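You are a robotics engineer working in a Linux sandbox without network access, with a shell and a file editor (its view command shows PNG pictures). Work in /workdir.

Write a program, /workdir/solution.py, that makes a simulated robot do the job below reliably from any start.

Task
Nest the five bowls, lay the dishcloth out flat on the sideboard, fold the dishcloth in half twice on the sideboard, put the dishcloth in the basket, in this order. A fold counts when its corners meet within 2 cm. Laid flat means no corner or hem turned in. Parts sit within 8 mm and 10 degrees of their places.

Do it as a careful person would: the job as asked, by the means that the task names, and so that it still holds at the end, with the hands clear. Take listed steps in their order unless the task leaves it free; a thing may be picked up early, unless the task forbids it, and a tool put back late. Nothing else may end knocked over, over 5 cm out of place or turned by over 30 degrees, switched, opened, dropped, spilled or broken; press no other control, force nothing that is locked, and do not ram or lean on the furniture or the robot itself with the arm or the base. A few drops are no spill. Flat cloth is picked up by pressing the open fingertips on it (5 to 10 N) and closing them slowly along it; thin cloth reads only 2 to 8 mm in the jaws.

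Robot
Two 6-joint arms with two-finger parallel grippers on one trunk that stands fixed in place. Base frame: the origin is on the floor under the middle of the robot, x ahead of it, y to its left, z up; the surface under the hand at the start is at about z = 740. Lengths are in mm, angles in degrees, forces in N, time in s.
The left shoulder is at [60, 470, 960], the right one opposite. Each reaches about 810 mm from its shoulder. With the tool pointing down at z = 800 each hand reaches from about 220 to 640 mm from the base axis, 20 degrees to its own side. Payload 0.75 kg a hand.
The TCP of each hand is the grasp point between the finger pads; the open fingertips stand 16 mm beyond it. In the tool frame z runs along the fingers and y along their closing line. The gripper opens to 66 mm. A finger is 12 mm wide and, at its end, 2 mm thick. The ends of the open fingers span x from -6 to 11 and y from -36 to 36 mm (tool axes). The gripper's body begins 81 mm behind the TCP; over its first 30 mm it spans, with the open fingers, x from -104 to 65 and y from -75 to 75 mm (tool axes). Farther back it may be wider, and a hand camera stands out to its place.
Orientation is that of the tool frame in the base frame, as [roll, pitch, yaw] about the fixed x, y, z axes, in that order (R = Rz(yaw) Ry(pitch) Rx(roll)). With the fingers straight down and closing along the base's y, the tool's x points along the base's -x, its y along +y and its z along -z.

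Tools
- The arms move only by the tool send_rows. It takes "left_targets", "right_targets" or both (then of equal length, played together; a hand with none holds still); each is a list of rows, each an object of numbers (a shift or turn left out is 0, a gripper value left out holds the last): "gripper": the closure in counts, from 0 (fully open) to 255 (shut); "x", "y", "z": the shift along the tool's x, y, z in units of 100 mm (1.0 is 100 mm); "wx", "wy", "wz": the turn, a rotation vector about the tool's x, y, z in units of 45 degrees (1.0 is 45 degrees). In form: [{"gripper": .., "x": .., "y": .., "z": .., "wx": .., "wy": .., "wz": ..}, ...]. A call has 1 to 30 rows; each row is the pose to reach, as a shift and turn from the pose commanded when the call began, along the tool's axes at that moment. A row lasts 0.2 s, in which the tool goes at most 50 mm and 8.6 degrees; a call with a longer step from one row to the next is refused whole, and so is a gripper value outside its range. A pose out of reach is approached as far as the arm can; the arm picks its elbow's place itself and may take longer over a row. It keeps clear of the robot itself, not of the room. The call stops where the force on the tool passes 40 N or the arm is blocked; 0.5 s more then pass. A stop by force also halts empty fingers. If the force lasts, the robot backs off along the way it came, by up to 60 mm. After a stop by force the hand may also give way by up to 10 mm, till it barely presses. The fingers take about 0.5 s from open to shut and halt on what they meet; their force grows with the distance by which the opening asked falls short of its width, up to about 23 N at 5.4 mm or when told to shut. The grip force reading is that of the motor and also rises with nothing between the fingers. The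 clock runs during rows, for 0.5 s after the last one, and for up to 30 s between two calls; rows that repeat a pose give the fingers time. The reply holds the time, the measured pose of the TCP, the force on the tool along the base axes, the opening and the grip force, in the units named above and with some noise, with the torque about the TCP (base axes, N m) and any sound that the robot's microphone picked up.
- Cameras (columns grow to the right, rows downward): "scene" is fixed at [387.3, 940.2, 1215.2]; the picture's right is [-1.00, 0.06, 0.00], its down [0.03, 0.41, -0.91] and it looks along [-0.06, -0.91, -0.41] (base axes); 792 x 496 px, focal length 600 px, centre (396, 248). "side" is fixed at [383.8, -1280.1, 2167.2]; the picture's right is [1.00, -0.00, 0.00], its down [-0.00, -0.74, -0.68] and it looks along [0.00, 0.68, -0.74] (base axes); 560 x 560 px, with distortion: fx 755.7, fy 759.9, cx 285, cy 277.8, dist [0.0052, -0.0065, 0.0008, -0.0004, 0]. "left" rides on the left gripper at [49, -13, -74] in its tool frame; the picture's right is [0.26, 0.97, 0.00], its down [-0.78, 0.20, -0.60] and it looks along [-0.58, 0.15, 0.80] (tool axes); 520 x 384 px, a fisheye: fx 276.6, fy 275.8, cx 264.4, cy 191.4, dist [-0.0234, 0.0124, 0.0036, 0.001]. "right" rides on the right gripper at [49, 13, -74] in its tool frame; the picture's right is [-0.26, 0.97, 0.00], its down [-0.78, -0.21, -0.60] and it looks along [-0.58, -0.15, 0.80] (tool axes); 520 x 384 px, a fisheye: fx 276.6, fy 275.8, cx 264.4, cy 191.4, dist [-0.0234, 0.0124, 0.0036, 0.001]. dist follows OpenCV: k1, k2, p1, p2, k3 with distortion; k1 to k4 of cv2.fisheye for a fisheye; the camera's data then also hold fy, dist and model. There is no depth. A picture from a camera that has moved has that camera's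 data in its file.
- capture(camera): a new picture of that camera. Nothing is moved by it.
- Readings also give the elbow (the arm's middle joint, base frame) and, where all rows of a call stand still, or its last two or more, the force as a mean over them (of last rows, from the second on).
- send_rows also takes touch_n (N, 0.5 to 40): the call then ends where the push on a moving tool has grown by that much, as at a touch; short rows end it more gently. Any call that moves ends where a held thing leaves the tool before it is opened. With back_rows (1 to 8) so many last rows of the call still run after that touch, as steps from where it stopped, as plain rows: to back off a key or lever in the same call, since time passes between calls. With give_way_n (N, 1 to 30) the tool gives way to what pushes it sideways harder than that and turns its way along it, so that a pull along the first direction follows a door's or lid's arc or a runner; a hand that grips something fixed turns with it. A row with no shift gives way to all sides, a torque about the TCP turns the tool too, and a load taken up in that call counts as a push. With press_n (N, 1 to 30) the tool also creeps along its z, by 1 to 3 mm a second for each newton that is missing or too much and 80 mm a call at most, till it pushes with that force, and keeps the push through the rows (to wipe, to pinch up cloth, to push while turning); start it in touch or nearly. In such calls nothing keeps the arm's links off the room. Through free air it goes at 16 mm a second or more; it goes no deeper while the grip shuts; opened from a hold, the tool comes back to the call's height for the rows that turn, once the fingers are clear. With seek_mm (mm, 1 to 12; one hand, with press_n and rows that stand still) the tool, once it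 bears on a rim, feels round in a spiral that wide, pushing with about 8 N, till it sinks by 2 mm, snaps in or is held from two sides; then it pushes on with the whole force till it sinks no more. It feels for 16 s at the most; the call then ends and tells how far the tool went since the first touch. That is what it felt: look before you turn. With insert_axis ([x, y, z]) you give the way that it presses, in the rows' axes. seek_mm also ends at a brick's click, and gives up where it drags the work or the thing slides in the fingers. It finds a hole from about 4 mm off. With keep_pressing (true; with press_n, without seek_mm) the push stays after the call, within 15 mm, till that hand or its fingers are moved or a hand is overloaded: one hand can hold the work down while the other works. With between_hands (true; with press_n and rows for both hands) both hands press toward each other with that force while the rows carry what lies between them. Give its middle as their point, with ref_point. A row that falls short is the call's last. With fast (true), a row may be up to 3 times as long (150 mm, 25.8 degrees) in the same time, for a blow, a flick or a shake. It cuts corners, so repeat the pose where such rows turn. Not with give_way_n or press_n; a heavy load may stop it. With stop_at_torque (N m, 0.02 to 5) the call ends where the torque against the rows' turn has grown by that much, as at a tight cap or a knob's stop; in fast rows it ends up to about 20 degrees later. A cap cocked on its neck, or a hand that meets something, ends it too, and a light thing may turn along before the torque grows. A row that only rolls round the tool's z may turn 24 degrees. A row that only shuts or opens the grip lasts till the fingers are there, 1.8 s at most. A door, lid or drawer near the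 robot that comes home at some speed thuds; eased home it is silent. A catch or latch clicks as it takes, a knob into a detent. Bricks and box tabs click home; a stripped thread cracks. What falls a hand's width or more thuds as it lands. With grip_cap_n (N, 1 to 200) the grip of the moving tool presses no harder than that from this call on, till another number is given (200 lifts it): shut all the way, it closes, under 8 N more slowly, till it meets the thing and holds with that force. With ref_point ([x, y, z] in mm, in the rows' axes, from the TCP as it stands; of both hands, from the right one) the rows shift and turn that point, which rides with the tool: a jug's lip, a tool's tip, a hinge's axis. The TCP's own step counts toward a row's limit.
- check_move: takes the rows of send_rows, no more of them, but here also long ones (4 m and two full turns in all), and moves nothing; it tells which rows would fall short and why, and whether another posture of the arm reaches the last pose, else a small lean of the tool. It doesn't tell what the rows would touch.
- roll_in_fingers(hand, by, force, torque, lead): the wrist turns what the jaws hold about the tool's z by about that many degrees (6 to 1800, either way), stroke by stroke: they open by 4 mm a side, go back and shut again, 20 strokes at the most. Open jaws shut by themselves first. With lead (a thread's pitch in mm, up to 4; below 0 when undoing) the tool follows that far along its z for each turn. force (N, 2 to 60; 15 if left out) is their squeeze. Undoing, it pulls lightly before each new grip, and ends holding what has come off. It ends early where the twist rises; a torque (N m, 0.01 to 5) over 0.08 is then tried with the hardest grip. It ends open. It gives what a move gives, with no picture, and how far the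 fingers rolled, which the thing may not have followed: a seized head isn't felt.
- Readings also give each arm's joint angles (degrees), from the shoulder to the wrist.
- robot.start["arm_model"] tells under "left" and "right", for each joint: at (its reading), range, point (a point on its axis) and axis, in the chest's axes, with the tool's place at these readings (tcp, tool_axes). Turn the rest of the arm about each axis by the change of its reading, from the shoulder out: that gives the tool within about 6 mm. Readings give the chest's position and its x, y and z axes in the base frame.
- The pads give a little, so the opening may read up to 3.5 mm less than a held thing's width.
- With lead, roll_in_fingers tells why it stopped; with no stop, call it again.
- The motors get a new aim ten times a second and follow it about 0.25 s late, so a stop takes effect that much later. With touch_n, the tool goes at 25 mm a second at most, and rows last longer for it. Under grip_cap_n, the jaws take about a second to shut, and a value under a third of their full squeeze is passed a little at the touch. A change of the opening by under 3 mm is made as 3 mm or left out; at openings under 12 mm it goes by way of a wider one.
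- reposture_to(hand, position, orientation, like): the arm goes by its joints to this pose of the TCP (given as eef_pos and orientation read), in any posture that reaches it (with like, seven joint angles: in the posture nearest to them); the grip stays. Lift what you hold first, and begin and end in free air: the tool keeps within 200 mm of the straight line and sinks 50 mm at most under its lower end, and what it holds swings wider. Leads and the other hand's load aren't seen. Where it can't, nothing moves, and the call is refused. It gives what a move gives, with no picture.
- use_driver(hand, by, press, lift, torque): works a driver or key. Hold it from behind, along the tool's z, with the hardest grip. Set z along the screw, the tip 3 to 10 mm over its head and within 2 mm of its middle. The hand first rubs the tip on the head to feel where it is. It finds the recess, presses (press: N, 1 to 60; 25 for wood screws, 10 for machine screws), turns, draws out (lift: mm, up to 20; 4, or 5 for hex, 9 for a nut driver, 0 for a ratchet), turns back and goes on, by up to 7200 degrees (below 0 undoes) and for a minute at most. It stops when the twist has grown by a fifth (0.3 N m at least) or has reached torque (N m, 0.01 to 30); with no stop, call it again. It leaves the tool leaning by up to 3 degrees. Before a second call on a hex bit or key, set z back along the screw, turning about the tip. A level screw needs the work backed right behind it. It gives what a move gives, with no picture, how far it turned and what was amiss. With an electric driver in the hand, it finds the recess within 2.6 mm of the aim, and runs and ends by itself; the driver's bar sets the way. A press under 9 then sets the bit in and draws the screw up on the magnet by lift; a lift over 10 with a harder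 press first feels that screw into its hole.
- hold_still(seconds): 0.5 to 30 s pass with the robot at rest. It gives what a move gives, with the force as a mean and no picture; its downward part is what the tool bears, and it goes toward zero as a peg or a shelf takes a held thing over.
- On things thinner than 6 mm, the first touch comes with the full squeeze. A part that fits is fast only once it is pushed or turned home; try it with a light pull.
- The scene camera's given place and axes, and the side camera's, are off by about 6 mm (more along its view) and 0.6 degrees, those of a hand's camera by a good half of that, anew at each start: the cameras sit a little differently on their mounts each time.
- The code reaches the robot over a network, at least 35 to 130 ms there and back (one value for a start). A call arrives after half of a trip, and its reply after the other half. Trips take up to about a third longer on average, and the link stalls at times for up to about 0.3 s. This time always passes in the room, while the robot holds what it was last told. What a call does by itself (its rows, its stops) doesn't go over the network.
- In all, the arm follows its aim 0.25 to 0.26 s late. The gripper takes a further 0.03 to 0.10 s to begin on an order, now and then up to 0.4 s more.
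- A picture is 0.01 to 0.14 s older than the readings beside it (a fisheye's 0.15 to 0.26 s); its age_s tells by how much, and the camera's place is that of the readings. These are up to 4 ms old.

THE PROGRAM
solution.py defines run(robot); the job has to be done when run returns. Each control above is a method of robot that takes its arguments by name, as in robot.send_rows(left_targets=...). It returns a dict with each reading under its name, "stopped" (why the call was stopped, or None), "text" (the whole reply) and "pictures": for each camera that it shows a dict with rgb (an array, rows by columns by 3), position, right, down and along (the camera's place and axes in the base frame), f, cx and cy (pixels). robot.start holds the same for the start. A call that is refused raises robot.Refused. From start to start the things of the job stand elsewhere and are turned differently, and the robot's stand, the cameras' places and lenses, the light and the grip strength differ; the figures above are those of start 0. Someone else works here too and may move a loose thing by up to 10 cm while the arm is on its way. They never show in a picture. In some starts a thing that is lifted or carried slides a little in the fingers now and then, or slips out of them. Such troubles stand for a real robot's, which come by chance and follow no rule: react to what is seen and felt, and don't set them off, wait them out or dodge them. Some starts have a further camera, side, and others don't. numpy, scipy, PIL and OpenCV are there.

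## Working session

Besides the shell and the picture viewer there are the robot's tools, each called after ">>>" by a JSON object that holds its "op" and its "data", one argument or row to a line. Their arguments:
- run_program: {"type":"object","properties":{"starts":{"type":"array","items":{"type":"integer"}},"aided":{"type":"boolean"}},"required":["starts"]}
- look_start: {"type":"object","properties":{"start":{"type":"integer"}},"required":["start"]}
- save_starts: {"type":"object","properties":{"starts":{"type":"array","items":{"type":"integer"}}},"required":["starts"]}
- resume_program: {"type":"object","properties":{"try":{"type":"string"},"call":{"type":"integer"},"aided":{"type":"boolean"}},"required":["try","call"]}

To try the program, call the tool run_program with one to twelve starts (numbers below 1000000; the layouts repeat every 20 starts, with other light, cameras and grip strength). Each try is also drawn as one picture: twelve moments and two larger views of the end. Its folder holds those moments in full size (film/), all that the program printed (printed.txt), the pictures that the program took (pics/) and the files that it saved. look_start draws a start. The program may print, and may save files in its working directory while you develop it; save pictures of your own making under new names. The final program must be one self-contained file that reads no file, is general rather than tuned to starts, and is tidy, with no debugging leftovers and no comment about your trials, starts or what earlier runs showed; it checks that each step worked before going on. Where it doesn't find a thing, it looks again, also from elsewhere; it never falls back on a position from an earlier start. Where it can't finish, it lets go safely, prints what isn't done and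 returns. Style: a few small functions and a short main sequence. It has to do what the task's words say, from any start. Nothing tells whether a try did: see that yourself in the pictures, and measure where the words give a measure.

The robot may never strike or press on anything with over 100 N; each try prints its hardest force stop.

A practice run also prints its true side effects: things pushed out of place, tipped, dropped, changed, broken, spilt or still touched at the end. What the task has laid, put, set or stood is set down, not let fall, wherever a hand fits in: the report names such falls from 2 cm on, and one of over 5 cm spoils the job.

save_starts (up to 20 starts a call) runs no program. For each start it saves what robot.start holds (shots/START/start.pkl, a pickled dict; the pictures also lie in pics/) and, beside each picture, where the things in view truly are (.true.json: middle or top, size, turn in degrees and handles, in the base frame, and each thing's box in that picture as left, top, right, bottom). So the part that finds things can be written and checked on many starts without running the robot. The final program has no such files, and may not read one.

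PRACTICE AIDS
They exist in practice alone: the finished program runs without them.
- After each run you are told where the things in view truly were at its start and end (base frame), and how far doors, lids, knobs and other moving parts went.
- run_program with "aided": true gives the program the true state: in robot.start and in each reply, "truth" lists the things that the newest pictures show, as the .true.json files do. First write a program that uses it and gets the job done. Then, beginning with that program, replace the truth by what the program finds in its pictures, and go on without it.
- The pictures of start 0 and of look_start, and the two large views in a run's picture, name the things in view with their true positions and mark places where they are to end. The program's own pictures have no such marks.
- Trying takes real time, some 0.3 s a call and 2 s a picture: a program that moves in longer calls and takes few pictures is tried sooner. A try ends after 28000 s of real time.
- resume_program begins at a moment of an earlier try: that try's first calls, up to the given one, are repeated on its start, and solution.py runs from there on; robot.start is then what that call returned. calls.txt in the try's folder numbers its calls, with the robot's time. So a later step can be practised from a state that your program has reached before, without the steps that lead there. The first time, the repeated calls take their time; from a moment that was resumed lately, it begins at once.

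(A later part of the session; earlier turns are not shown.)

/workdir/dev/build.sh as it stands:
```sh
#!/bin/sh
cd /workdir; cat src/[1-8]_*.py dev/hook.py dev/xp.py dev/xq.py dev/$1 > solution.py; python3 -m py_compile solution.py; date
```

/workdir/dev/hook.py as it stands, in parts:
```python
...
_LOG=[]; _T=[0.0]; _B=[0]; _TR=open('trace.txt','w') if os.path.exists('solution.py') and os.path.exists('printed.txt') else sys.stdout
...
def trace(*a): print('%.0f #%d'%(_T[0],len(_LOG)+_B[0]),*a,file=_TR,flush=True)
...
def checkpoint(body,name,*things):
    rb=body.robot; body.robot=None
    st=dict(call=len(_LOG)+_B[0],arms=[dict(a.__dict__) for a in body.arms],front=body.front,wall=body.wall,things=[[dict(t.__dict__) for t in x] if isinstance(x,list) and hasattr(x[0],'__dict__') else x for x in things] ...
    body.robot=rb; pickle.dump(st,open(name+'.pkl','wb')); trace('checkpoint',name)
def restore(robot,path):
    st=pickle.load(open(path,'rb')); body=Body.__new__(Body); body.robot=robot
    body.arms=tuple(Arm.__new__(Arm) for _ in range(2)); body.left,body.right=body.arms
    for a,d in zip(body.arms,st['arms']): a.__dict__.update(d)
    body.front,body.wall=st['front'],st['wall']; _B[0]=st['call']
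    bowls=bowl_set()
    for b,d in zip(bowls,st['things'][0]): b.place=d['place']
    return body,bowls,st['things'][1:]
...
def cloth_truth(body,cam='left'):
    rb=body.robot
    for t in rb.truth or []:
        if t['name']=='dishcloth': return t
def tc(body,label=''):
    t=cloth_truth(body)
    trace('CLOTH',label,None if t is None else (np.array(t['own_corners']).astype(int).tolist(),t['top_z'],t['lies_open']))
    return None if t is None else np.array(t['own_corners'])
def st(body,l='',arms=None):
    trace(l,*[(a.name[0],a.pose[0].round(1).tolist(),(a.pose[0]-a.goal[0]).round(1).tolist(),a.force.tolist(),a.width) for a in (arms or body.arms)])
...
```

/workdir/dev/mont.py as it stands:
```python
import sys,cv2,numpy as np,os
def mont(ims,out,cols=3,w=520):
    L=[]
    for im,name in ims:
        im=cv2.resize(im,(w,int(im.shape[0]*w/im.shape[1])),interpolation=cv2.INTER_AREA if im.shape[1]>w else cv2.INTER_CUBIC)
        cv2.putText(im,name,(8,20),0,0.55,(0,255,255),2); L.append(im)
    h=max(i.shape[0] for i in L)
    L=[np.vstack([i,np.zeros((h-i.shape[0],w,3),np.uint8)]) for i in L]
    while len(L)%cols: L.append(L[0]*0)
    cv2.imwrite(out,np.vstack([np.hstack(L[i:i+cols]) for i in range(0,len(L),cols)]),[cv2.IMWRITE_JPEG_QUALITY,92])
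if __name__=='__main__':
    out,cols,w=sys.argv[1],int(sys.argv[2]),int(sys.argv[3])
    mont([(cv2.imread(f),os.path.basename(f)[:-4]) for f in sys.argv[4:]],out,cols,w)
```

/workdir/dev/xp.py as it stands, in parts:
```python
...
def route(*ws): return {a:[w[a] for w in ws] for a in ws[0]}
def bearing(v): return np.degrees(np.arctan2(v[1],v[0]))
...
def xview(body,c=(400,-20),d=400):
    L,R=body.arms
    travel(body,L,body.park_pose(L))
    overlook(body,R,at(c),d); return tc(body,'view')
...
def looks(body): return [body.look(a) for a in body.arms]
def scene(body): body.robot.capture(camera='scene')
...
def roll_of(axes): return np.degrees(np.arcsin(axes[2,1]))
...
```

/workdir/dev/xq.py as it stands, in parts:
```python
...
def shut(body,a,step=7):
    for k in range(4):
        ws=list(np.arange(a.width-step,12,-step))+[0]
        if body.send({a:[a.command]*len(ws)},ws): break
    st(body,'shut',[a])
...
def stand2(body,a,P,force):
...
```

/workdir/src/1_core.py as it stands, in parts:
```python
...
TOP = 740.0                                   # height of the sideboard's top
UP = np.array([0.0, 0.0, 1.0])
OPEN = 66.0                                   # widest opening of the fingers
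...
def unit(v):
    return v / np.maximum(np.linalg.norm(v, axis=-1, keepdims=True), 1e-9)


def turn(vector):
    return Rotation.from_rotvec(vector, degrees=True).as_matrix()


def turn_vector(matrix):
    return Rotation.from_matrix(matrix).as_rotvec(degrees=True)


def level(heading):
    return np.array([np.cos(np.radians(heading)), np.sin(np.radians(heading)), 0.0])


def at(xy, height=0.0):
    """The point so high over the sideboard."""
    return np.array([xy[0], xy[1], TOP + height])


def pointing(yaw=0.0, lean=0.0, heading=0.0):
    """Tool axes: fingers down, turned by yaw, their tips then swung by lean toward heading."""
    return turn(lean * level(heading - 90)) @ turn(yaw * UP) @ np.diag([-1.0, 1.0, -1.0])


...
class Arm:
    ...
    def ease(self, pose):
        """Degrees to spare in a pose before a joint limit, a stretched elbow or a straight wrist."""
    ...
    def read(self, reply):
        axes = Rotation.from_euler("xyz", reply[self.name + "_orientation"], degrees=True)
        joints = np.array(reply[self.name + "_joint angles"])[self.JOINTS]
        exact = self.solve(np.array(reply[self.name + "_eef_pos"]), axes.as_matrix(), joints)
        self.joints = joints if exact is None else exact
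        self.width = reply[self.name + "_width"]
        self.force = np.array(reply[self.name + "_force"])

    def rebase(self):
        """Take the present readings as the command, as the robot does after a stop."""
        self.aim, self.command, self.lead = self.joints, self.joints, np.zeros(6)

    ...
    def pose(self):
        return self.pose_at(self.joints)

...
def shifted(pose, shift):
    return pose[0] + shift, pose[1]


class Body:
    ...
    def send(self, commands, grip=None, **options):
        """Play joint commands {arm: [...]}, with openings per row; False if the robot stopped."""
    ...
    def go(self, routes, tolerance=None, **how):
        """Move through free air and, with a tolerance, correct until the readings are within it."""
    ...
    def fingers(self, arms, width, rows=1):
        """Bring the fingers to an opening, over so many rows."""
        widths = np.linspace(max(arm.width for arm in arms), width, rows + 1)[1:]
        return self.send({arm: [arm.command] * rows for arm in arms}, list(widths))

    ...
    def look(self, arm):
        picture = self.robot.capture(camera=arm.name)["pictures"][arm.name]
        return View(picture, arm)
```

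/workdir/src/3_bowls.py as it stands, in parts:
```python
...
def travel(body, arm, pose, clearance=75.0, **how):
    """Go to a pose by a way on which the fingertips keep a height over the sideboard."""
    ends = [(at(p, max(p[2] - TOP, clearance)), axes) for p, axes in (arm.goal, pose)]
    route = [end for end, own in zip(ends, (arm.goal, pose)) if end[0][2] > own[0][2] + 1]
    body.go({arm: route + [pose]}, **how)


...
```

View /workdir/v/a.jpg

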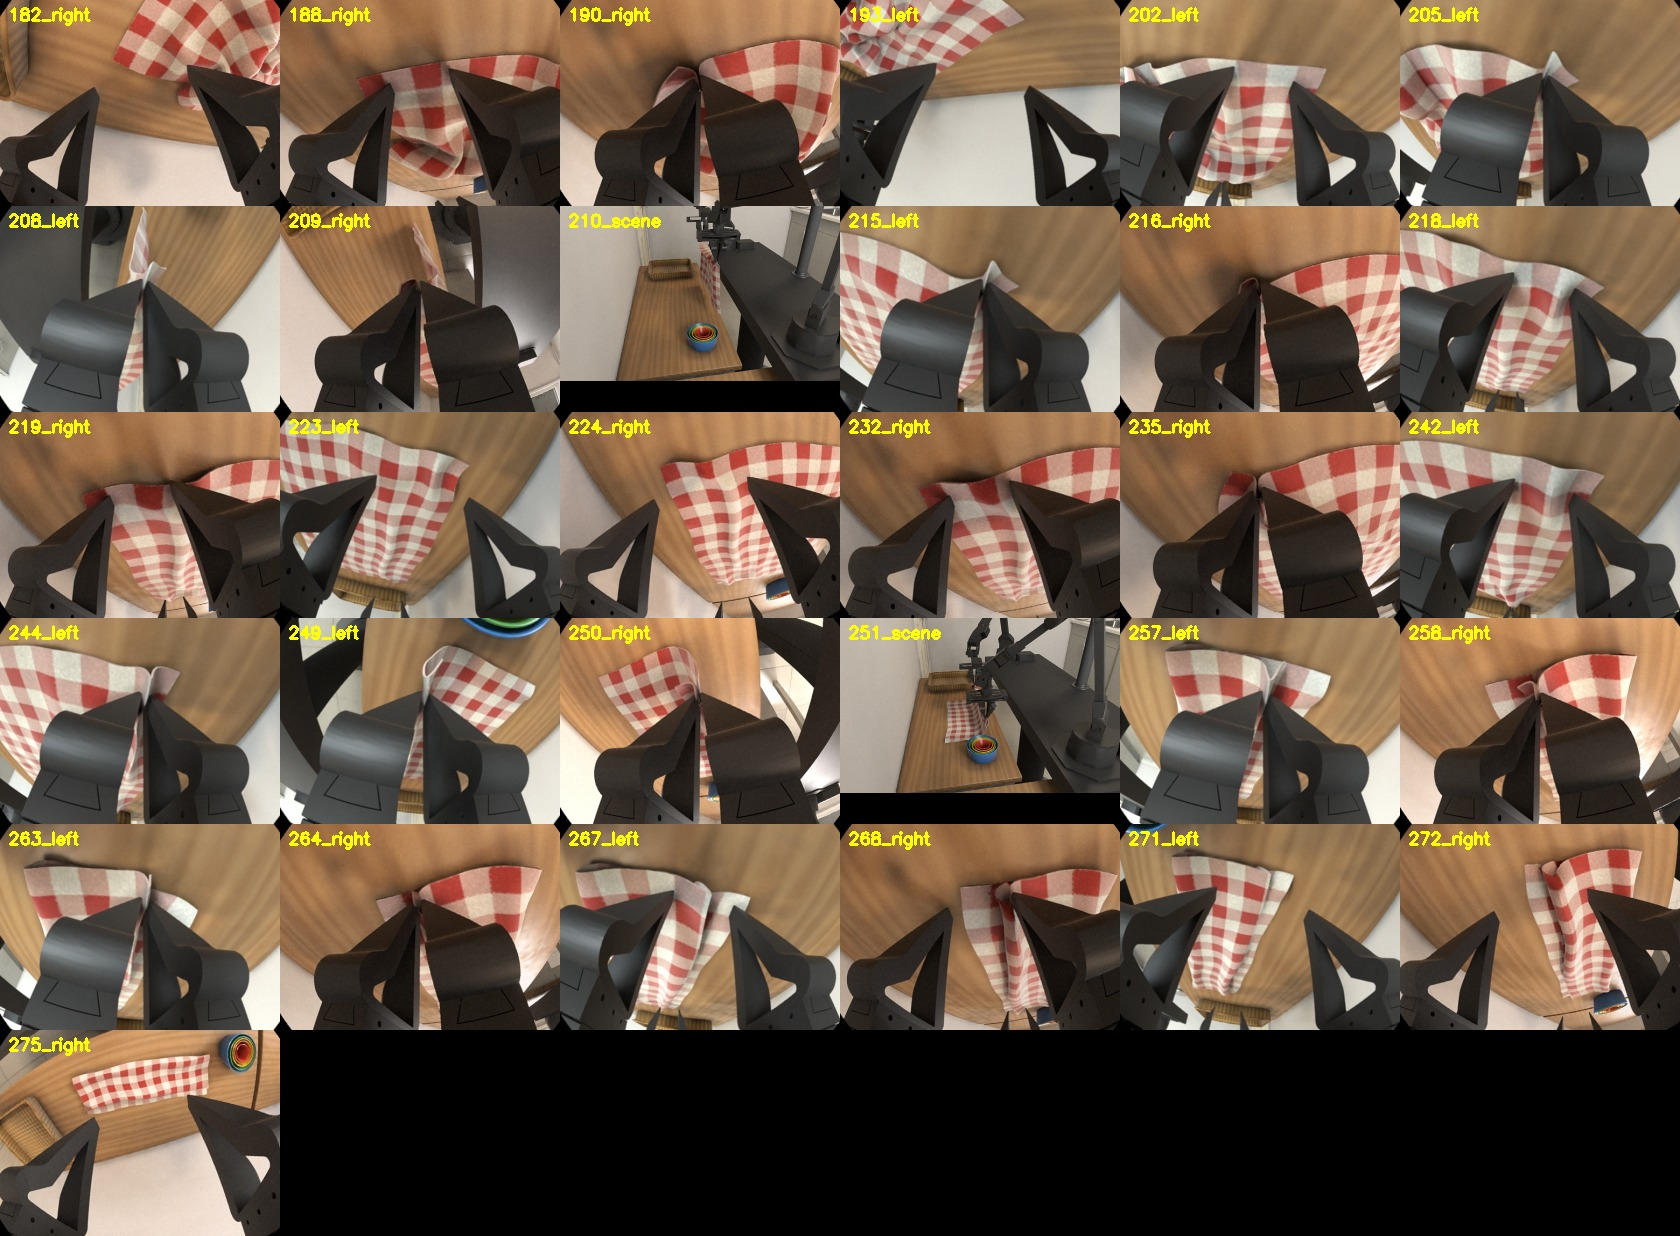

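```bash
cd /workdir && cat > dev/m17.py <<'E'
def main(robot):
    body,BOWLS,_=restore(robot,'/workdir/runs/032_start18/flat.pkl')
    D=[]
    for a,xy,F in ((body.left,(440,150),8),(body.left,(440,150),15),(body.right,(440,-120),8),(body.right,(440,-120),15)):
        yaw=-90*a.side; P=at(xy,2.8),pointing(yaw,8,yaw)
        travel(body,a,shifted(P,20*UP),clearance=20,width=41,tolerance=1.2)
        g=shifted(P,2.5*UP); ax=unit(np.cross(P[1][:,1],UP))
        body.go({a:[(g[0]+UP*3,turn(-3*ax)@g[1])]},speed=40,rest=0)
        rows=[]
        for r in list(np.arange(-3,3.1,.5))+list(np.arange(2.5,-3.1,-.5)):
            body.go({a:[(g[0],turn(r*ax)@g[1])]},press=F,rest=0)
            M=np.array(_LOG[-1][2][a.name+'_moment'])@a.pose[1]
            rows.append((r,roll_of(a.pose[1]),a.pose[0][2],M[0],a.force[0],a.force[2],a.pose[0][0]))
        D.append(np.array(rows)); body.go({a:[shifted(P,30*UP)]})
    pickle.dump(D,open('sweep.pkl','wb'))
E
sh dev/build.sh m17.py; python3 -c "import matplotlib; print(matplotlib.__version__)"
```

```text
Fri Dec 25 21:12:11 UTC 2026Traceback (most recent call last):
  File "<string>", line 1, in <module>
    import matplotlib; print(matplotlib.__version__)
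    ^^^^^^^^^^^^^^^^^
ModuleNotFoundError: No module named 'matplotlib'
```

>>> {"op": "resume_program", "data": {
  "try": "032_start18",
  "call": 189,
  "aided": true
}}

```text
start 18: the program ran to its end; ended at 382 s after 128 calls; force stops 0; side effects: none; picture: runs/034_start18/film.png
truly, at the start (base frame, mm): blue prep bowl middle [361.0, 168.0, 765.0], turned -100.0 degrees; green prep bowl middle [542.0, 362.0, 763.0], turned -95.0 degrees; yellow prep bowl middle [396.0, 384.0, 761.0], turned -90.0 degrees; orange prep bowl middle [585.0, 124.0, 759.0], turned -90.0 degrees; red prep bowl middle [557.0, 233.0, 757.0], turned -62.0 degrees; dishcloth middle [417.0, -27.0, 753.0], its own corners [[337.0, 77.0, 741.0], [332.0, -116.0, 741.0], [520.0, -131.0, 751.0], [513.0, 61.0, 741.0]], 40% lying open; sideboard top [448.0, -30.0, 740.0], turned 90.0 degrees; cloth basket top [440.0, -355.0, 744.0], turned -90.0 degrees; basket middle [440.0, -355.0, 762.0], turned -90.0 degrees
truly, at the end (base frame, mm): blue prep bowl middle [361.0, 317.0, 765.0], turned -99.0 degrees; green prep bowl middle [361.0, 319.0, 767.0], turned -89.0 degrees; yellow prep bowl middle [359.0, 320.0, 769.0], turned -88.0 degrees; orange prep bowl middle [357.0, 318.0, 771.0], turned -164.0 degrees; red prep bowl middle [358.0, 317.0, 773.0], turned -56.0 degrees; dishcloth middle [429.0, 16.0, 742.0], its own corners [[298.0, 207.0, 743.0], [284.0, -152.0, 741.0], [555.0, -166.0, 741.0], [563.0, 178.0, 741.0]], 97% lying open; sideboard top [448.0, -30.0, 740.0], turned 90.0 degrees; cloth basket top [440.0, -355.0, 744.0], turned -90.0 degrees; basket middle [440.0, -355.0, 762.0], turned -90.0 degrees
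```

```bash
cd /workdir && cat runs/034_start18/trace.txt | cut -c1-200; python3 -c "
import pickle,numpy as np
np.set_printoptions(linewidth=220,suppress=True,precision=2)
for d in pickle.load(open('runs/034_start18/sweep.pkl','rb')):
    for n,c in zip(('roll','z','Mx','Fx','Fz'),(d[:,1],d[:,2]-740,d[:,3],d[:,4],d[:,5])): print(n,' '.join(('%5.2f' if n in('roll','z','Mx') else '%5.0f')%v for v in c))
    print()
"
```

```text
roll -3.04 -2.64 -1.95 -1.85 -1.16 -0.56 -0.06  0.63  0.83  1.53  2.13  2.23  2.92  2.62  1.93  1.23  1.13  0.54 -0.06 -0.66 -0.76 -1.35 -1.96 -2.35 -2.94
z  4.81  4.68  4.46  4.26  4.05  3.81  3.78  3.77  3.85  4.15  4.42  4.41  4.62  4.51  4.23  3.95  3.95  3.57  3.59  3.82  3.82  4.05  4.29  4.38  4.51
Mx -0.01 -0.04  0.03 -0.01 -0.04 -0.00  0.06  0.18  0.24  0.24  0.30  0.29  0.33 -0.09  0.12  0.12  0.06  0.00 -0.29 -0.37 -0.36 -0.35 -0.36 -0.34 -0.36
Fx    -0     6     5     6     6     7     7     7     8     7     8     7     8    -5    -6    -6    -5    -5    -7    -8    -7    -7    -6    -7    -7
Fz    11     9     4     4     4     4     4     5     4     5     4     4     5     4    12    13    11    11    11    12    11    12    12    12    12

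roll -3.15 -2.76 -2.36 -1.56 -1.17 -0.66 -0.37  0.33  0.53  1.12  1.72  1.82  2.52  2.42  1.82  1.42  0.93  0.33 -0.07 -0.37 -0.86 -1.65 -1.96 -2.75 -3.05
z  4.13  4.03  4.00  3.97  3.75  3.62  3.52  3.37  3.38  3.57  3.76  3.85  4.24  4.24  3.94  3.77  3.57  3.39  3.40  3.42  3.44  3.75  3.78  4.30  4.43
Mx -0.22 -0.17 -0.25 -0.10 -0.12 -0.18 -0.10  0.27  0.40  0.46  0.50  0.51  0.51  0.16  0.33  0.32  0.29  0.09 -0.40 -0.52 -0.48 -0.50 -0.49 -0.48 -0.50
Fx    -7     3     4     4     6     4     4     5     5     6     4     4     3    -6    -8    -6    -6    -6    -7    -7    -8    -8    -8    -8    -8
Fz    22    17    13    14    14    14    13    13    14    14    14    13    15    16    22    21    21    21    21    20    20    20    21    22    22

roll -3.08 -2.39 -2.17 -1.19 -0.88 -0.38  0.11  0.49  0.71  1.60  1.72  2.42  2.92  2.43  2.02  1.63  0.93  0.73  0.03 -0.17 -0.75 -1.44 -1.64 -2.34 -2.92
z  5.22  4.94  4.89  4.63  4.58  4.43  4.36  4.37  4.51  4.76  4.90  5.18  5.31  5.08  4.92  4.80  4.65  4.54  4.29  4.27  4.33  4.57  4.66  4.92  5.18
Mx -0.36 -0.08 -0.04 -0.07 -0.09 -0.02  0.25  0.27  0.33  0.35  0.33  0.29  0.27  0.04  0.04 -0.05  0.01 -0.04 -0.10 -0.20 -0.27 -0.21 -0.35 -0.30 -0.34
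Fx    -0    -6    -5    -7    -7    -7    -7    -6    -6    -7    -7    -7    -7     7     7     8     6     7     8     7     7     6     7     8     5
Fz    14    11    11    11    12    11    10    10     9    10     9    10    11     9     4     4     4     3     3     4     5     3     4     4     6

roll -2.44 -2.14 -1.32 -1.03 -0.43 -0.05  0.26  0.86  1.46  1.56  2.26  2.87  3.23  3.14  2.42  2.05  1.54  1.13  0.35 -0.05 -0.52 -1.12 -1.32 -2.12 -2.30
z  4.76  4.68  4.47  4.40  4.24  4.17  4.19  4.45  4.71  4.72  5.38  5.55  5.24  5.25  4.96  4.85  4.69  4.55  4.02  3.99  4.06  4.21  4.30  4.95  4.93
Mx -0.70 -0.33 -0.34 -0.27 -0.26  0.17  0.47  0.55  0.56  0.57  0.52  0.54  0.53  0.22  0.15  0.14  0.15  0.14  0.14 -0.11 -0.41 -0.56 -0.56 -0.52 -0.61
Fx     1    -8    -7    -6    -6    -8   -10    -9    -8    -9    -8    -9   -10     4     4     2     3     4     3     6     6     5     4     6     5
Fz    24    23    22    21    22    21    23    22    22    21    22    22    22    19    15    15    14    14    14    13    13    15    15    15    15
```

```bash
cd /workdir
cat > dev/m17.py <<'E'
def main(robot):
    body,BOWLS,_=restore(robot,'/workdir/runs/032_start18/flat.pkl')
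    for a,xy,r0,gw in ((body.left,(440,120),2,1.5),(body.right,(440,-90),-2,4)):
        yaw=-90*a.side; P=at(xy,2.8),pointing(yaw,8,yaw); ax=unit(np.cross(P[1][:,1],UP))
        travel(body,a,(P[0]+20*UP,turn(r0*ax)@P[1]),clearance=20,width=41,tolerance=1.2)
        body.go({a:[(P[0]+2*UP,turn(r0*ax)@P[1])]},speed=40,press=4)
        for k in range(3):
            r=body.robot.send_rows(**{a.name+'_targets':[{}]*10},press_n=12,give_way_n=gw); a.read(r); a.rebase()
            trace('gw',roll_of(a.pose[1]).round(2),(a.pose[0]-P[0]).round(1),turn_vector(a.pose[1]@P[1].T).round(1),a.force)
        body.go({a:[shifted(P,30*UP)]})
    body.look(body.right); T0=tc(body)
    for a,i,j,x,b,F in ((body.left,0,3,350,-.7,15),(body.right,1,2,350,-.7,8),(body.left,0,3,410,0,15),(body.right,1,2,410,0,8),(body.left,0,3,470,.7,15),(body.right,1,2,470,.7,8)):
        T=np.array(cloth_truth(body)['own_corners']); y=T[i][1]+(T[j][1]-T[i][1])*(x-T[i][0])/(T[j][0]-T[i][0])-22*a.side
        yaw=-90*a.side; ax=level(-90); P=at((x,y),2.8),turn(-b*ax)@pointing(yaw,8,yaw)
        travel(body,a,shifted(P,30*UP),clearance=30,width=41); stand2(body,a,P,F); shut(body,a)
        T1=np.array(cloth_truth(body)['own_corners']); trace('RESULT',a.name,b,F,'near',(T1-T)[i],'far',(T1-T)[j],'w',a.width,'roll',roll_of(a.pose[1]).round(2),cloth_truth(body)['top_z']); body.look(a)
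        body.send({a:[a.command]*7},[12,18,24,30,36,42,42]); T2=np.array(cloth_truth(body)['own_corners']); trace('  back',(T2-T1)[i],(T2-T1)[j],'roll',roll_of(a.pose[1]).round(2))
        body.go({a:[shifted(P,30*UP)]})
E
sh dev/build.sh m17.py; grep stand runs/033_start18/trace.txt
```

```text
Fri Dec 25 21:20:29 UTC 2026
222 #155 stand r 0 [-1.3  0.2  1.8] [-4.5 -4.9 16.2] roll -0.15 M [0.05 0.09 0.05]
238 #167 stand l 0 [-1.4 -0.3  1.2] [ 0.5  0.7 17.6] roll -0.17 M [-0.11  0.27  0.01]
```

>>> {"op": "resume_program", "data": {
  "try": "032_start18",
  "call": 189,
  "aided": true
}}

```text
start 18: the program ran to its end; ended at 422 s after 92 calls; force stops 0; side effects: none; picture: runs/035_start18/film.png
truly, at the start (base frame, mm): blue prep bowl middle [361.0, 168.0, 765.0], turned -100.0 degrees; green prep bowl middle [542.0, 362.0, 763.0], turned -95.0 degrees; yellow prep bowl middle [396.0, 384.0, 761.0], turned -90.0 degrees; orange prep bowl middle [585.0, 124.0, 759.0], turned -90.0 degrees; red prep bowl middle [557.0, 233.0, 757.0], turned -62.0 degrees; dishcloth middle [417.0, -27.0, 753.0], its own corners [[337.0, 77.0, 741.0], [332.0, -116.0, 741.0], [520.0, -131.0, 751.0], [513.0, 61.0, 741.0]], 40% lying open; sideboard top [448.0, -30.0, 740.0], turned 90.0 degrees; cloth basket top [440.0, -355.0, 744.0], turned -90.0 degrees; basket middle [440.0, -355.0, 762.0], turned -90.0 degrees
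truly, at the end (base frame, mm): blue prep bowl middle [361.0, 317.0, 765.0], turned -99.0 degrees; green prep bowl middle [361.0, 319.0, 767.0], turned -89.0 degrees; yellow prep bowl middle [359.0, 320.0, 769.0], turned -88.0 degrees; orange prep bowl middle [357.0, 318.0, 771.0], turned -164.0 degrees; red prep bowl middle [358.0, 317.0, 773.0], turned -56.0 degrees; dishcloth middle [431.0, 18.0, 743.0], its own corners [[327.0, 216.0, 743.0], [286.0, -139.0, 741.0], [538.0, -171.0, 741.0], [563.0, 175.0, 745.0]], 93% lying open; sideboard top [448.0, -30.0, 740.0], turned 90.0 degrees; cloth basket top [440.0, -355.0, 744.0], turned -90.0 degrees; basket middle [440.0, -355.0, 762.0], turned -90.0 degrees
```

```bash
cd /workdir && cat runs/035_start18/trace.txt | grep -v shut| cut -c1-200
```

```text
275 #193 gw 1.68 [-0.7 -0.3  1.3] [-0.1 -1.7 -0.2] [-7.   7.8 12.9]
278 #194 gw 1.48 [-0.5 -0.5  1.1] [ 0.2 -1.5 -0. ] [-6.8  7.6 14.2]
280 #195 gw 1.48 [-0.1 -0.8  1. ] [ 0.2 -1.5 -0. ] [-5.6  5.7 13.6]
292 #204 gw -1.34 [-2.4 -3.2  1.7] [ 0.  -1.3 -0.6] [-6.  -7.6 13.5]
295 #205 gw -1.33 [-2.1 -3.   1.7] [ 0.1 -1.3 -0.6] [-5.2 -5.5 13.7]
297 #206 gw -1.33 [-1.9 -2.9  1.6] [ 0.1 -1.3 -0.6] [-5.4 -6.1 14.8]
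299 #208 CLOTH  ([[298, 206, 743], [287, -153, 741], [554, -166, 741], [562, 178, 741]], 754.0, 0.97)
310 #218 stand l 1 [0.8 1.  0.7] [ 3.9 -1.7 24.8] roll -0.18 M [ 0.67  0.3  -0.04]
316 #219 RESULT left -0.7 15 near [24. -1.  7.] far [-4. 11.  0.] w 3.1 roll 0.82 754.0
318 #221 !! send_rows left hand out of reach, approached as far as the arm can: row 1 (row 1: the arm can't take that pose from this posture; short by 0.0 mm and 3.0 degrees)
318 #221   back [-2.  3. -5.] [ 2. -2.  0.] roll 1.03
325 #227 stand r 0 [0.3 0.4 1.3] [-5.  -7.3 17.2] roll 0.08 M [-0.16  0.04 -0.05]
332 #228 RESULT right -0.7 8 near [22. -2.  0.] far [-15.  -6.   0.] w 2.8 roll -0.67 759.0
335 #230   back [-23.   3.   0.] [3. 1. 0.] roll -0.88
346 #241 stand l 1 [-2.4  3.5  0.3] [-10.8   8.9  30.4] roll -0.09 M [-0.05  0.24  0.03]
348 #242 !! send_rows stopped in row 2 (left hand): the held thing left the tool; the commanded pose is now the measured one
350 #243 RESULT left 0 15 near [17.  6.  1.] far [-17.   9.   0.] w 2.4 roll 0.11 758.0
367 #245   back [-17.  -6.  -1.] [12. -9.  0.] roll 0.21
378 #255 stand r 0 [ 0.8 -2.3  1.4] [-7.8 -5.3 24.5] roll 0.16 M [0.33 0.07 0.05]
380 #256 RESULT right 0 8 near [ 27. -15.   0.] far [-26. -19.   0.] w 2.2 roll -0.12 756.0
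383 #258   back [-1.  0.  0.] [9. 4. 0.] roll -0.31
390 #264 stand l 0 [-0.7  0.5  0.6] [ 0.   0.4 26.1] roll 0.02 M [-0.68  0.16  0.06]
397 #265 RESULT left 0.7 15 near [31. 23.  0.] far [-48.   2.   0.] w 4.9 roll -0.77 758.0
400 #267   back [-1.  0.  0.] [26.  2.  0.] roll -1.17
411 #277 stand r 0 [ 2.5 -0.7  1.9] [-5.3 -4.6 22.6] roll -0.27 M [0.34 0.19 0.01]
419 #278 RESULT right 0.7 8 near [10. -7.  0.] far [-21.  -8.   0.] w 2.8 roll 0.44 759.0
421 #280   back [-2.  0.  0.] [17.  5.  5.] roll 0.64
```

```bash
cd /workdir
cat > dev/xr.py <<'E'
def roll_of(axes): return np.degrees(np.arcsin(axes[2,1]))
def own(body,a=None):
    if a is not None: body.look(a)
    return np.array(cloth_truth(body)['own_corners'])
def draw_pose(body,a,p):
    b=bearing(p-a.points[0])
    for lean in (0,10,20,30,35):
        P=p+UP*5.5*np.sin(np.radians(lean)),pointing(b,lean,b)
        if a.ease(P)>14: break
    return P
def draws(body,jobs,force=6):
    """jobs {arm:(tip,out,to)}"""
    P={};Q={}
    for a,(tip,out,to) in jobs.items():
        p=at(tip,2)-level(out)*24; q=p+at(to)-at(tip)
        far=max((p,q),key=lambda v:np.linalg.norm(v-a.points[0])); F=draw_pose(body,a,far)
        P[a]=(at(p,F[0][2]-TOP),F[1]); Q[a]=(at(q,F[0][2]-TOP),F[1])
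        travel(body,a,shifted(P[a],45*UP),clearance=55,width=12)
    body.go({a:[shifted(P[a],14*UP)] for a in P},speed=80,tolerance=1.5)
    body.go({a:[shifted(P[a],2*UP)] for a in P},speed=40,rest=0); body.go({a:[P[a]] for a in P},press=force)
    body.go({a:[Q[a]] for a in P},press=force,speed=40,rest=2)
    body.go({a:[shifted(Q[a],70*UP)] for a in P},speed=70); body.fingers(list(P),OPEN); [body.look(a) for a in P]; return tc(body,'drawn')
def flat5(body,Y=0,X=280):
    L,R=arms=body.arms
    travel(body,R,(at((400,-200),150),pointing(0))); travel(body,L,(at((400,200),150),pointing(0)))
    G=np.array([(X,Y+180),(X,Y-180),(X+280,Y-180),(X+280,Y+180)]); O=[135,-135,-45,45]; A=[L,R,R,L]
    T=own(body,R)
    for i in (2,3,0,1): T=draws(body,{A[i]:(T[i],O[i],G[i])})
    xview(body,(420,0),430); T=own(body)
    for pair in ((2,0),(3,1)): T=draws(body,{A[i]:(T[i],O[i],G[i]+level(O[i])[:2]*3) for i in pair})
    xview(body,(420,0),430)
E
sed -i 's#dev/xq.py#dev/xq.py dev/xr.py#' dev/build.sh
cat > dev/m18.py <<'E'
def main(robot):
    body,BOWLS,_=restore(robot,'/workdir/runs/011_start18/slid.pkl')
    flat5(body)
    checkpoint(body,'flat',BOWLS)
E
sh dev/build.sh m18.py
```

```text
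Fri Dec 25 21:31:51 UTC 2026
```

>>> {"op": "resume_program", "data": {
  "try": "011_start18",
  "call": 127,
  "aided": true
}}

```text
start 18: the program ran to its end; ended at 290 s after 72 calls; force stops 0; side effects: none; picture: runs/036_start18/film.png
truly, at the start (base frame, mm): blue prep bowl middle [361.0, 168.0, 765.0], turned -100.0 degrees; green prep bowl middle [542.0, 362.0, 763.0], turned -95.0 degrees; yellow prep bowl middle [396.0, 384.0, 761.0], turned -90.0 degrees; orange prep bowl middle [585.0, 124.0, 759.0], turned -90.0 degrees; red prep bowl middle [557.0, 233.0, 757.0], turned -62.0 degrees; dishcloth middle [417.0, -27.0, 753.0], its own corners [[337.0, 77.0, 741.0], [332.0, -116.0, 741.0], [520.0, -131.0, 751.0], [513.0, 61.0, 741.0]], 40% lying open; sideboard top [448.0, -30.0, 740.0], turned 90.0 degrees; cloth basket top [440.0, -355.0, 744.0], turned -90.0 degrees; basket middle [440.0, -355.0, 762.0], turned -90.0 degrees
truly, at the end (base frame, mm): blue prep bowl middle [361.0, 317.0, 765.0], turned -99.0 degrees; green prep bowl middle [361.0, 319.0, 767.0], turned -89.0 degrees; yellow prep bowl middle [359.0, 320.0, 769.0], turned -88.0 degrees; orange prep bowl middle [357.0, 318.0, 771.0], turned -164.0 degrees; red prep bowl middle [358.0, 317.0, 773.0], turned -56.0 degrees; dishcloth middle [424.0, -1.0, 741.0], its own corners [[281.0, 182.0, 744.0], [283.0, -177.0, 741.0], [560.0, -178.0, 741.0], [557.0, 180.0, 741.0]], 100% lying open; sideboard top [448.0, -30.0, 740.0], turned 90.0 degrees; cloth basket top [440.0, -357.0, 744.0], turned -90.0 degrees
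```

```bash
cd /workdir && cat runs/036_start18/trace.txt | cut -c1-200; rm -f v/a.jpg; python3 dev/mont.py v/a.jpg 4 380 $(ls runs/036_start18/pics/*.png | tail -10)
```

```text
202 #138 CLOTH drawn ([[337, 77, 741], [352, -148, 741], [557, -180, 741], [515, 68, 741]], 787.0, 0.53)
220 #151 CLOTH drawn ([[279, 144, 743], [352, -148, 741], [562, -179, 741], [555, 180, 741]], 771.0, 0.86)
232 #160 CLOTH drawn ([[283, 178, 743], [354, -152, 741], [561, -177, 741], [560, 182, 741]], 764.0, 0.91)
244 #169 CLOTH drawn ([[277, 170, 743], [282, -175, 741], [484, -227, 741], [553, 126, 741]], 763.0, 0.91)
250 #172 CLOTH view ([[277, 170, 743], [282, -175, 741], [484, -227, 741], [553, 126, 741]], 763.0, 0.91)
268 #184 CLOTH drawn ([[279, 178, 742], [289, -179, 741], [562, -186, 744], [554, 140, 741]], 763.0, 0.93)
284 #196 CLOTH drawn ([[281, 182, 744], [283, -177, 741], [560, -178, 741], [557, 180, 741]], 744.0, 1.0)
290 #199 CLOTH view ([[281, 182, 744], [283, -177, 741], [560, -178, 741], [557, 180, 741]], 744.0, 1.0)
290 #199 checkpoint flat
```

View /workdir/v/a.jpg

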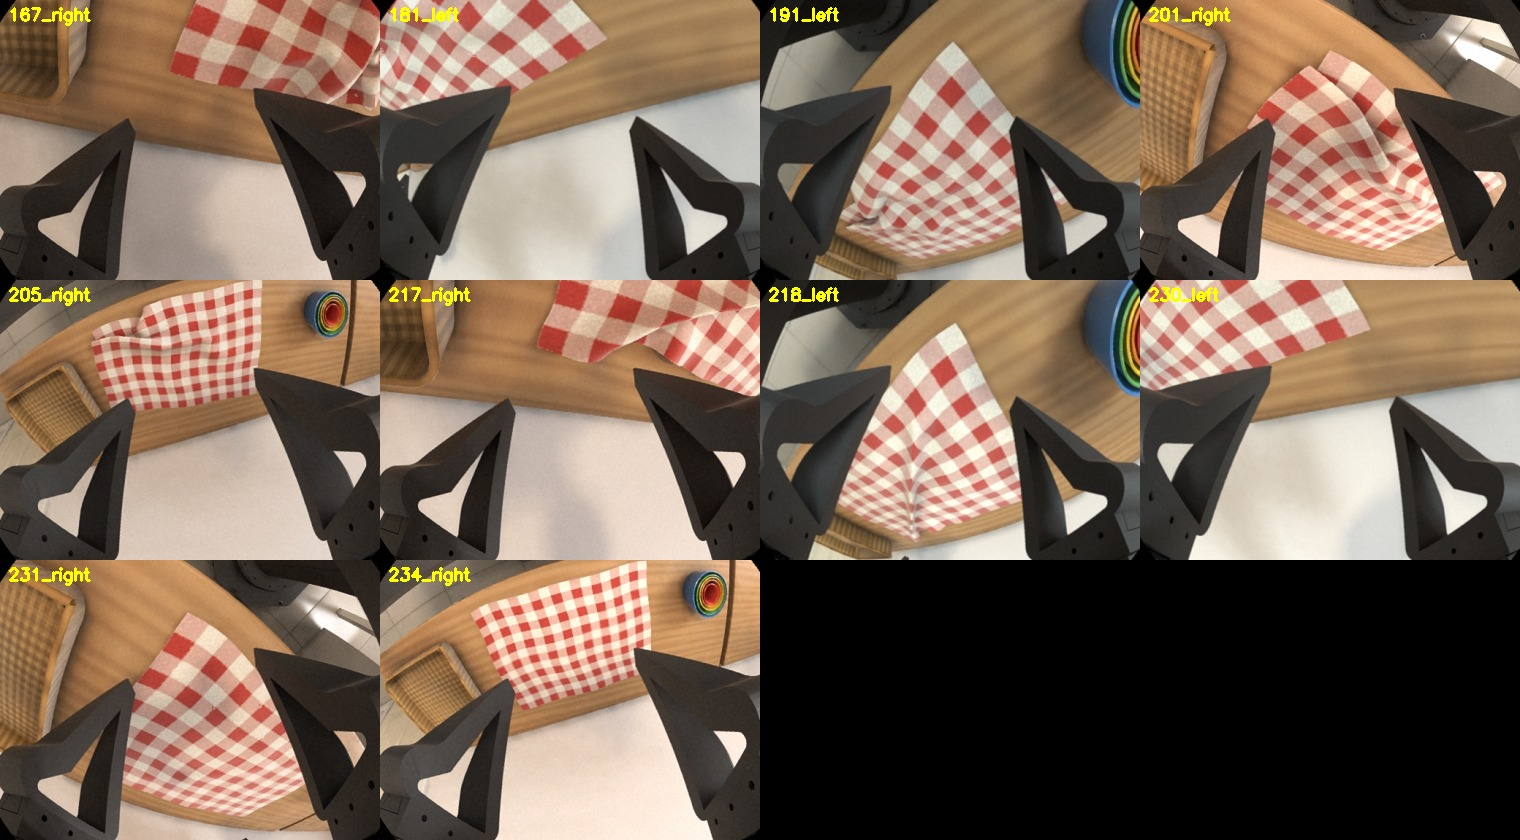

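```bash
cd /workdir
cat >> dev/xr.py <<'E'
def stand_both(body,P,force=10):
    arms=list(P)
    body.go({a:[shifted(P[a],12*UP)] for a in arms},speed=80,tolerance=1.2)
    body.go({a:[shifted(P[a],4*UP)] for a in arms},speed=40,rest=0)
    goal={a:shifted(P[a],2.5*UP) for a in arms}
    for k in range(4):
        body.go({a:[goal[a]] for a in arms},press=force,rest=1)
        e={a:roll_of(a.pose[1])-roll_of(P[a][1]) for a in arms}
        if max(map(abs,e.values()))<0.3: break
        for a in arms:
            if abs(e[a])>=0.3: goal[a]=goal[a][0],turn(-e[a]*unit(np.cross(goal[a][1][:,1],UP)))@goal[a][1]
    trace('stand',k,[((a.pose[0]-P[a][0]).round(1).tolist(),a.force.tolist(),round(e[a],2)) for a in arms])
def shut_both(body,arms,step=7):
    for k in range(4):
        ws=list(np.arange(max(a.width for a in arms)-step,12,-step))+[0]
        if body.send({a:[a.command]*len(ws) for a in arms},ws): break
    st(body,'shut',arms)
def fold1e(body,Y=0,X=290):
    L,R=arms=body.arms
    T=own(body,R); P={}
    for a,i,j in ((R,1,2),(L,0,3)):
        b=bearing(T[j]-T[i]); yaw=b-90*a.side
        P[a]=at(T[i]+(T[j]-T[i])*6/14,2.8)+level(yaw)*19,pointing(yaw,8,yaw)
        travel(body,a,shifted(P[a],40*UP),clearance=60,width=41)
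    stand_both(body,P); shut_both(body,arms); tc(body,'shut'); looks(body)
    w=np.linalg.norm(P[L][0]-P[R][0])/2; D={a:np.zeros(3) for a in arms}
    def both(x,h,lean=5): return {a:(at((x,Y+a.side*w),h)+D[a],pointing(-90*a.side,lean,-90*a.side)) for a in arms}
    body.go(route(both(400,110),both(380,165),both(X-15,165)),speed=90,rest=6); T=tc(body,'hang'); scene(body)
    body.go(route(both(X-12,140),both(X+12,122),both(X+38,112)),speed=60,rest=2); T=tc(body,'base'); looks(body); scene(body)
    for a,i,j in ((R,1,2),(L,0,3)): D[a]=(T[j]-T[i])*[1,1,0]-[14,0,0]
    trace('D',list(D.values()))
    body.go(route(both(X+38,110),both(X+40,96),both(X+62,72)),speed=50,rest=2); T=tc(body,'touched'); looks(body)
    body.go(route(both(X+100,32),both(X+112,16)),speed=50,rest=2); T=tc(body,'low'); looks(body)
    for k in range(3):
        E={a:(T[j]-T[i])*[1,1,0] for a,i,j in ((R,1,2),(L,0,3))}
        if max(e[0] for e in E.values())<3: break
        for a in arms: D[a]=D[a]+[max(E[a][0],0),E[a][1]*.5,0]
        body.go(route(both(X+112,14)),speed=40,rest=2); T=tc(body,'pulled')
    st(body); looks(body); scene(body)
    body.fingers(arms,22)
    body.go({a:[shifted(a.goal,55*UP)] for a in arms},speed=60,rest=2); body.fingers(arms,OPEN); looks(body)
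    return tc(body,'released')
E
cat > dev/m19.py <<'E'
def main(robot):
    body,BOWLS,_=restore(robot,'/workdir/runs/036_start18/flat.pkl')
    fold1e(body)
    xview(body,(380,0),400); trace(cloth_truth(body)['corners'])
    checkpoint(body,'fold1',BOWLS)
E
sh dev/build.sh m19.py
```

```text
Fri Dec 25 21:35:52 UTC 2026
```

>>> {"op": "resume_program", "data": {
  "try": "036_start18",
  "call": 199,
  "aided": true
}}

```text
start 18: the program ran to its end; ended at 344 s after 38 calls; force stops 0; side effects: none; picture: runs/037_start18/film.png
truly, at the start (base frame, mm): blue prep bowl middle [361.0, 168.0, 765.0], turned -100.0 degrees; green prep bowl middle [542.0, 362.0, 763.0], turned -95.0 degrees; yellow prep bowl middle [396.0, 384.0, 761.0], turned -90.0 degrees; orange prep bowl middle [585.0, 124.0, 759.0], turned -90.0 degrees; red prep bowl middle [557.0, 233.0, 757.0], turned -62.0 degrees; dishcloth middle [417.0, -27.0, 753.0], its own corners [[337.0, 77.0, 741.0], [332.0, -116.0, 741.0], [520.0, -131.0, 751.0], [513.0, 61.0, 741.0]], 40% lying open; sideboard top [448.0, -30.0, 740.0], turned 90.0 degrees; cloth basket top [440.0, -355.0, 744.0], turned -90.0 degrees; basket middle [440.0, -355.0, 762.0], turned -90.0 degrees
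truly, at the end (base frame, mm): blue prep bowl middle [361.0, 317.0, 765.0], turned -99.0 degrees; green prep bowl middle [361.0, 319.0, 767.0], turned -89.0 degrees; yellow prep bowl middle [359.0, 320.0, 769.0], turned -88.0 degrees; orange prep bowl middle [357.0, 318.0, 771.0], turned -164.0 degrees; red prep bowl middle [358.0, 317.0, 773.0], turned -56.0 degrees; dishcloth middle [344.0, -25.0, 747.0], its own corners [[317.0, 161.0, 747.0], [291.0, -189.0, 743.0], [268.0, -201.0, 741.0], [321.0, 149.0, 741.0]], 49% lying open; sideboard top [448.0, -30.0, 740.0], turned 90.0 degrees; cloth basket top [440.0, -357.0, 744.0], turned -90.0 degrees; basket middle [440.0, -357.0, 762.0], turned -90.0 degrees
```

```bash
cd /workdir && cat runs/037_start18/trace.txt | cut -c1-200; rm -f v/a.jpg; python3 dev/mont.py v/a.jpg 4 380 $(ls runs/037_start18/pics/*.png | tail -16)
```

```text
304 #208 stand 0 [([0.1, 0.9, 1.3], [1.0, 1.0, 18.8], np.float64(0.05)), ([-0.6, 2.1, 0.5], [-0.3, -0.3, 17.0], np.float64(-0.18))]
312 #209 shut ('l', [399.1, 163.8, 743.3], [-0.1, 1.7, -2.0], [1.5, -2.8, 18.3], 4.7) ('r', [403.0, -157.7, 744.4], [1.3, 0.8, -0.9], [-1.5, -2.0, 14.1], 2.9)
312 #209 CLOTH shut ([[302, 183, 745], [303, -178, 741], [542, -181, 741], [539, 179, 741]], 757.0, 0.9)
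317 #212 CLOTH hang ([[273, 179, 803], [270, -180, 801], [291, -188, 767], [279, 171, 766]], 921.0, 0.14)
320 #214 CLOTH base ([[290, 178, 761], [304, -180, 751], [275, -187, 741], [301, 168, 741]], 869.0, 0.25)
320 #217 D [array([ -3., -10.,  -0.]), array([-43.,  -7.,  -0.])]
324 #218 CLOTH touched ([[306, 169, 748], [294, -185, 743], [268, -191, 741], [306, 158, 741]], 829.0, 0.28)
327 #221 CLOTH low ([[308, 170, 746], [295, -179, 743], [272, -190, 741], [311, 158, 741]], 774.0, 0.43)
328 #224 CLOTH pulled ([[311, 169, 746], [295, -179, 743], [272, -191, 741], [314, 157, 741]], 773.0, 0.43)
330 #225 CLOTH pulled ([[315, 165, 746], [294, -185, 743], [271, -196, 741], [318, 153, 741]], 771.0, 0.45)
331 #226 CLOTH pulled ([[319, 160, 746], [292, -189, 743], [268, -201, 741], [322, 148, 741]], 770.0, 0.46)
331 #226  ('l', [409.0, 132.8, 753.7], [1.0, 0.5, -0.3], [-6.3, 6.8, 2.9], 2.3) ('r', [358.5, -183.4, 755.1], [-0.5, 0.9, 1.1], [5.2, 5.9, -2.5], 2.8)
336 #234 CLOTH released ([[317, 161, 747], [291, -189, 743], [268, -201, 741], [321, 149, 741]], 770.0, 0.49)
344 #237 CLOTH view ([[317, 161, 747], [291, -189, 743], [268, -201, 741], [321, 149, 741]], 770.0, 0.49)
344 #237 [[268.0, -201.0, 741.0], [371.0, -205.0, 768.0], [432.0, 139.0, 754.0], [304.0, 152.0, 741.0]]
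344 #237 checkpoint fold1
```

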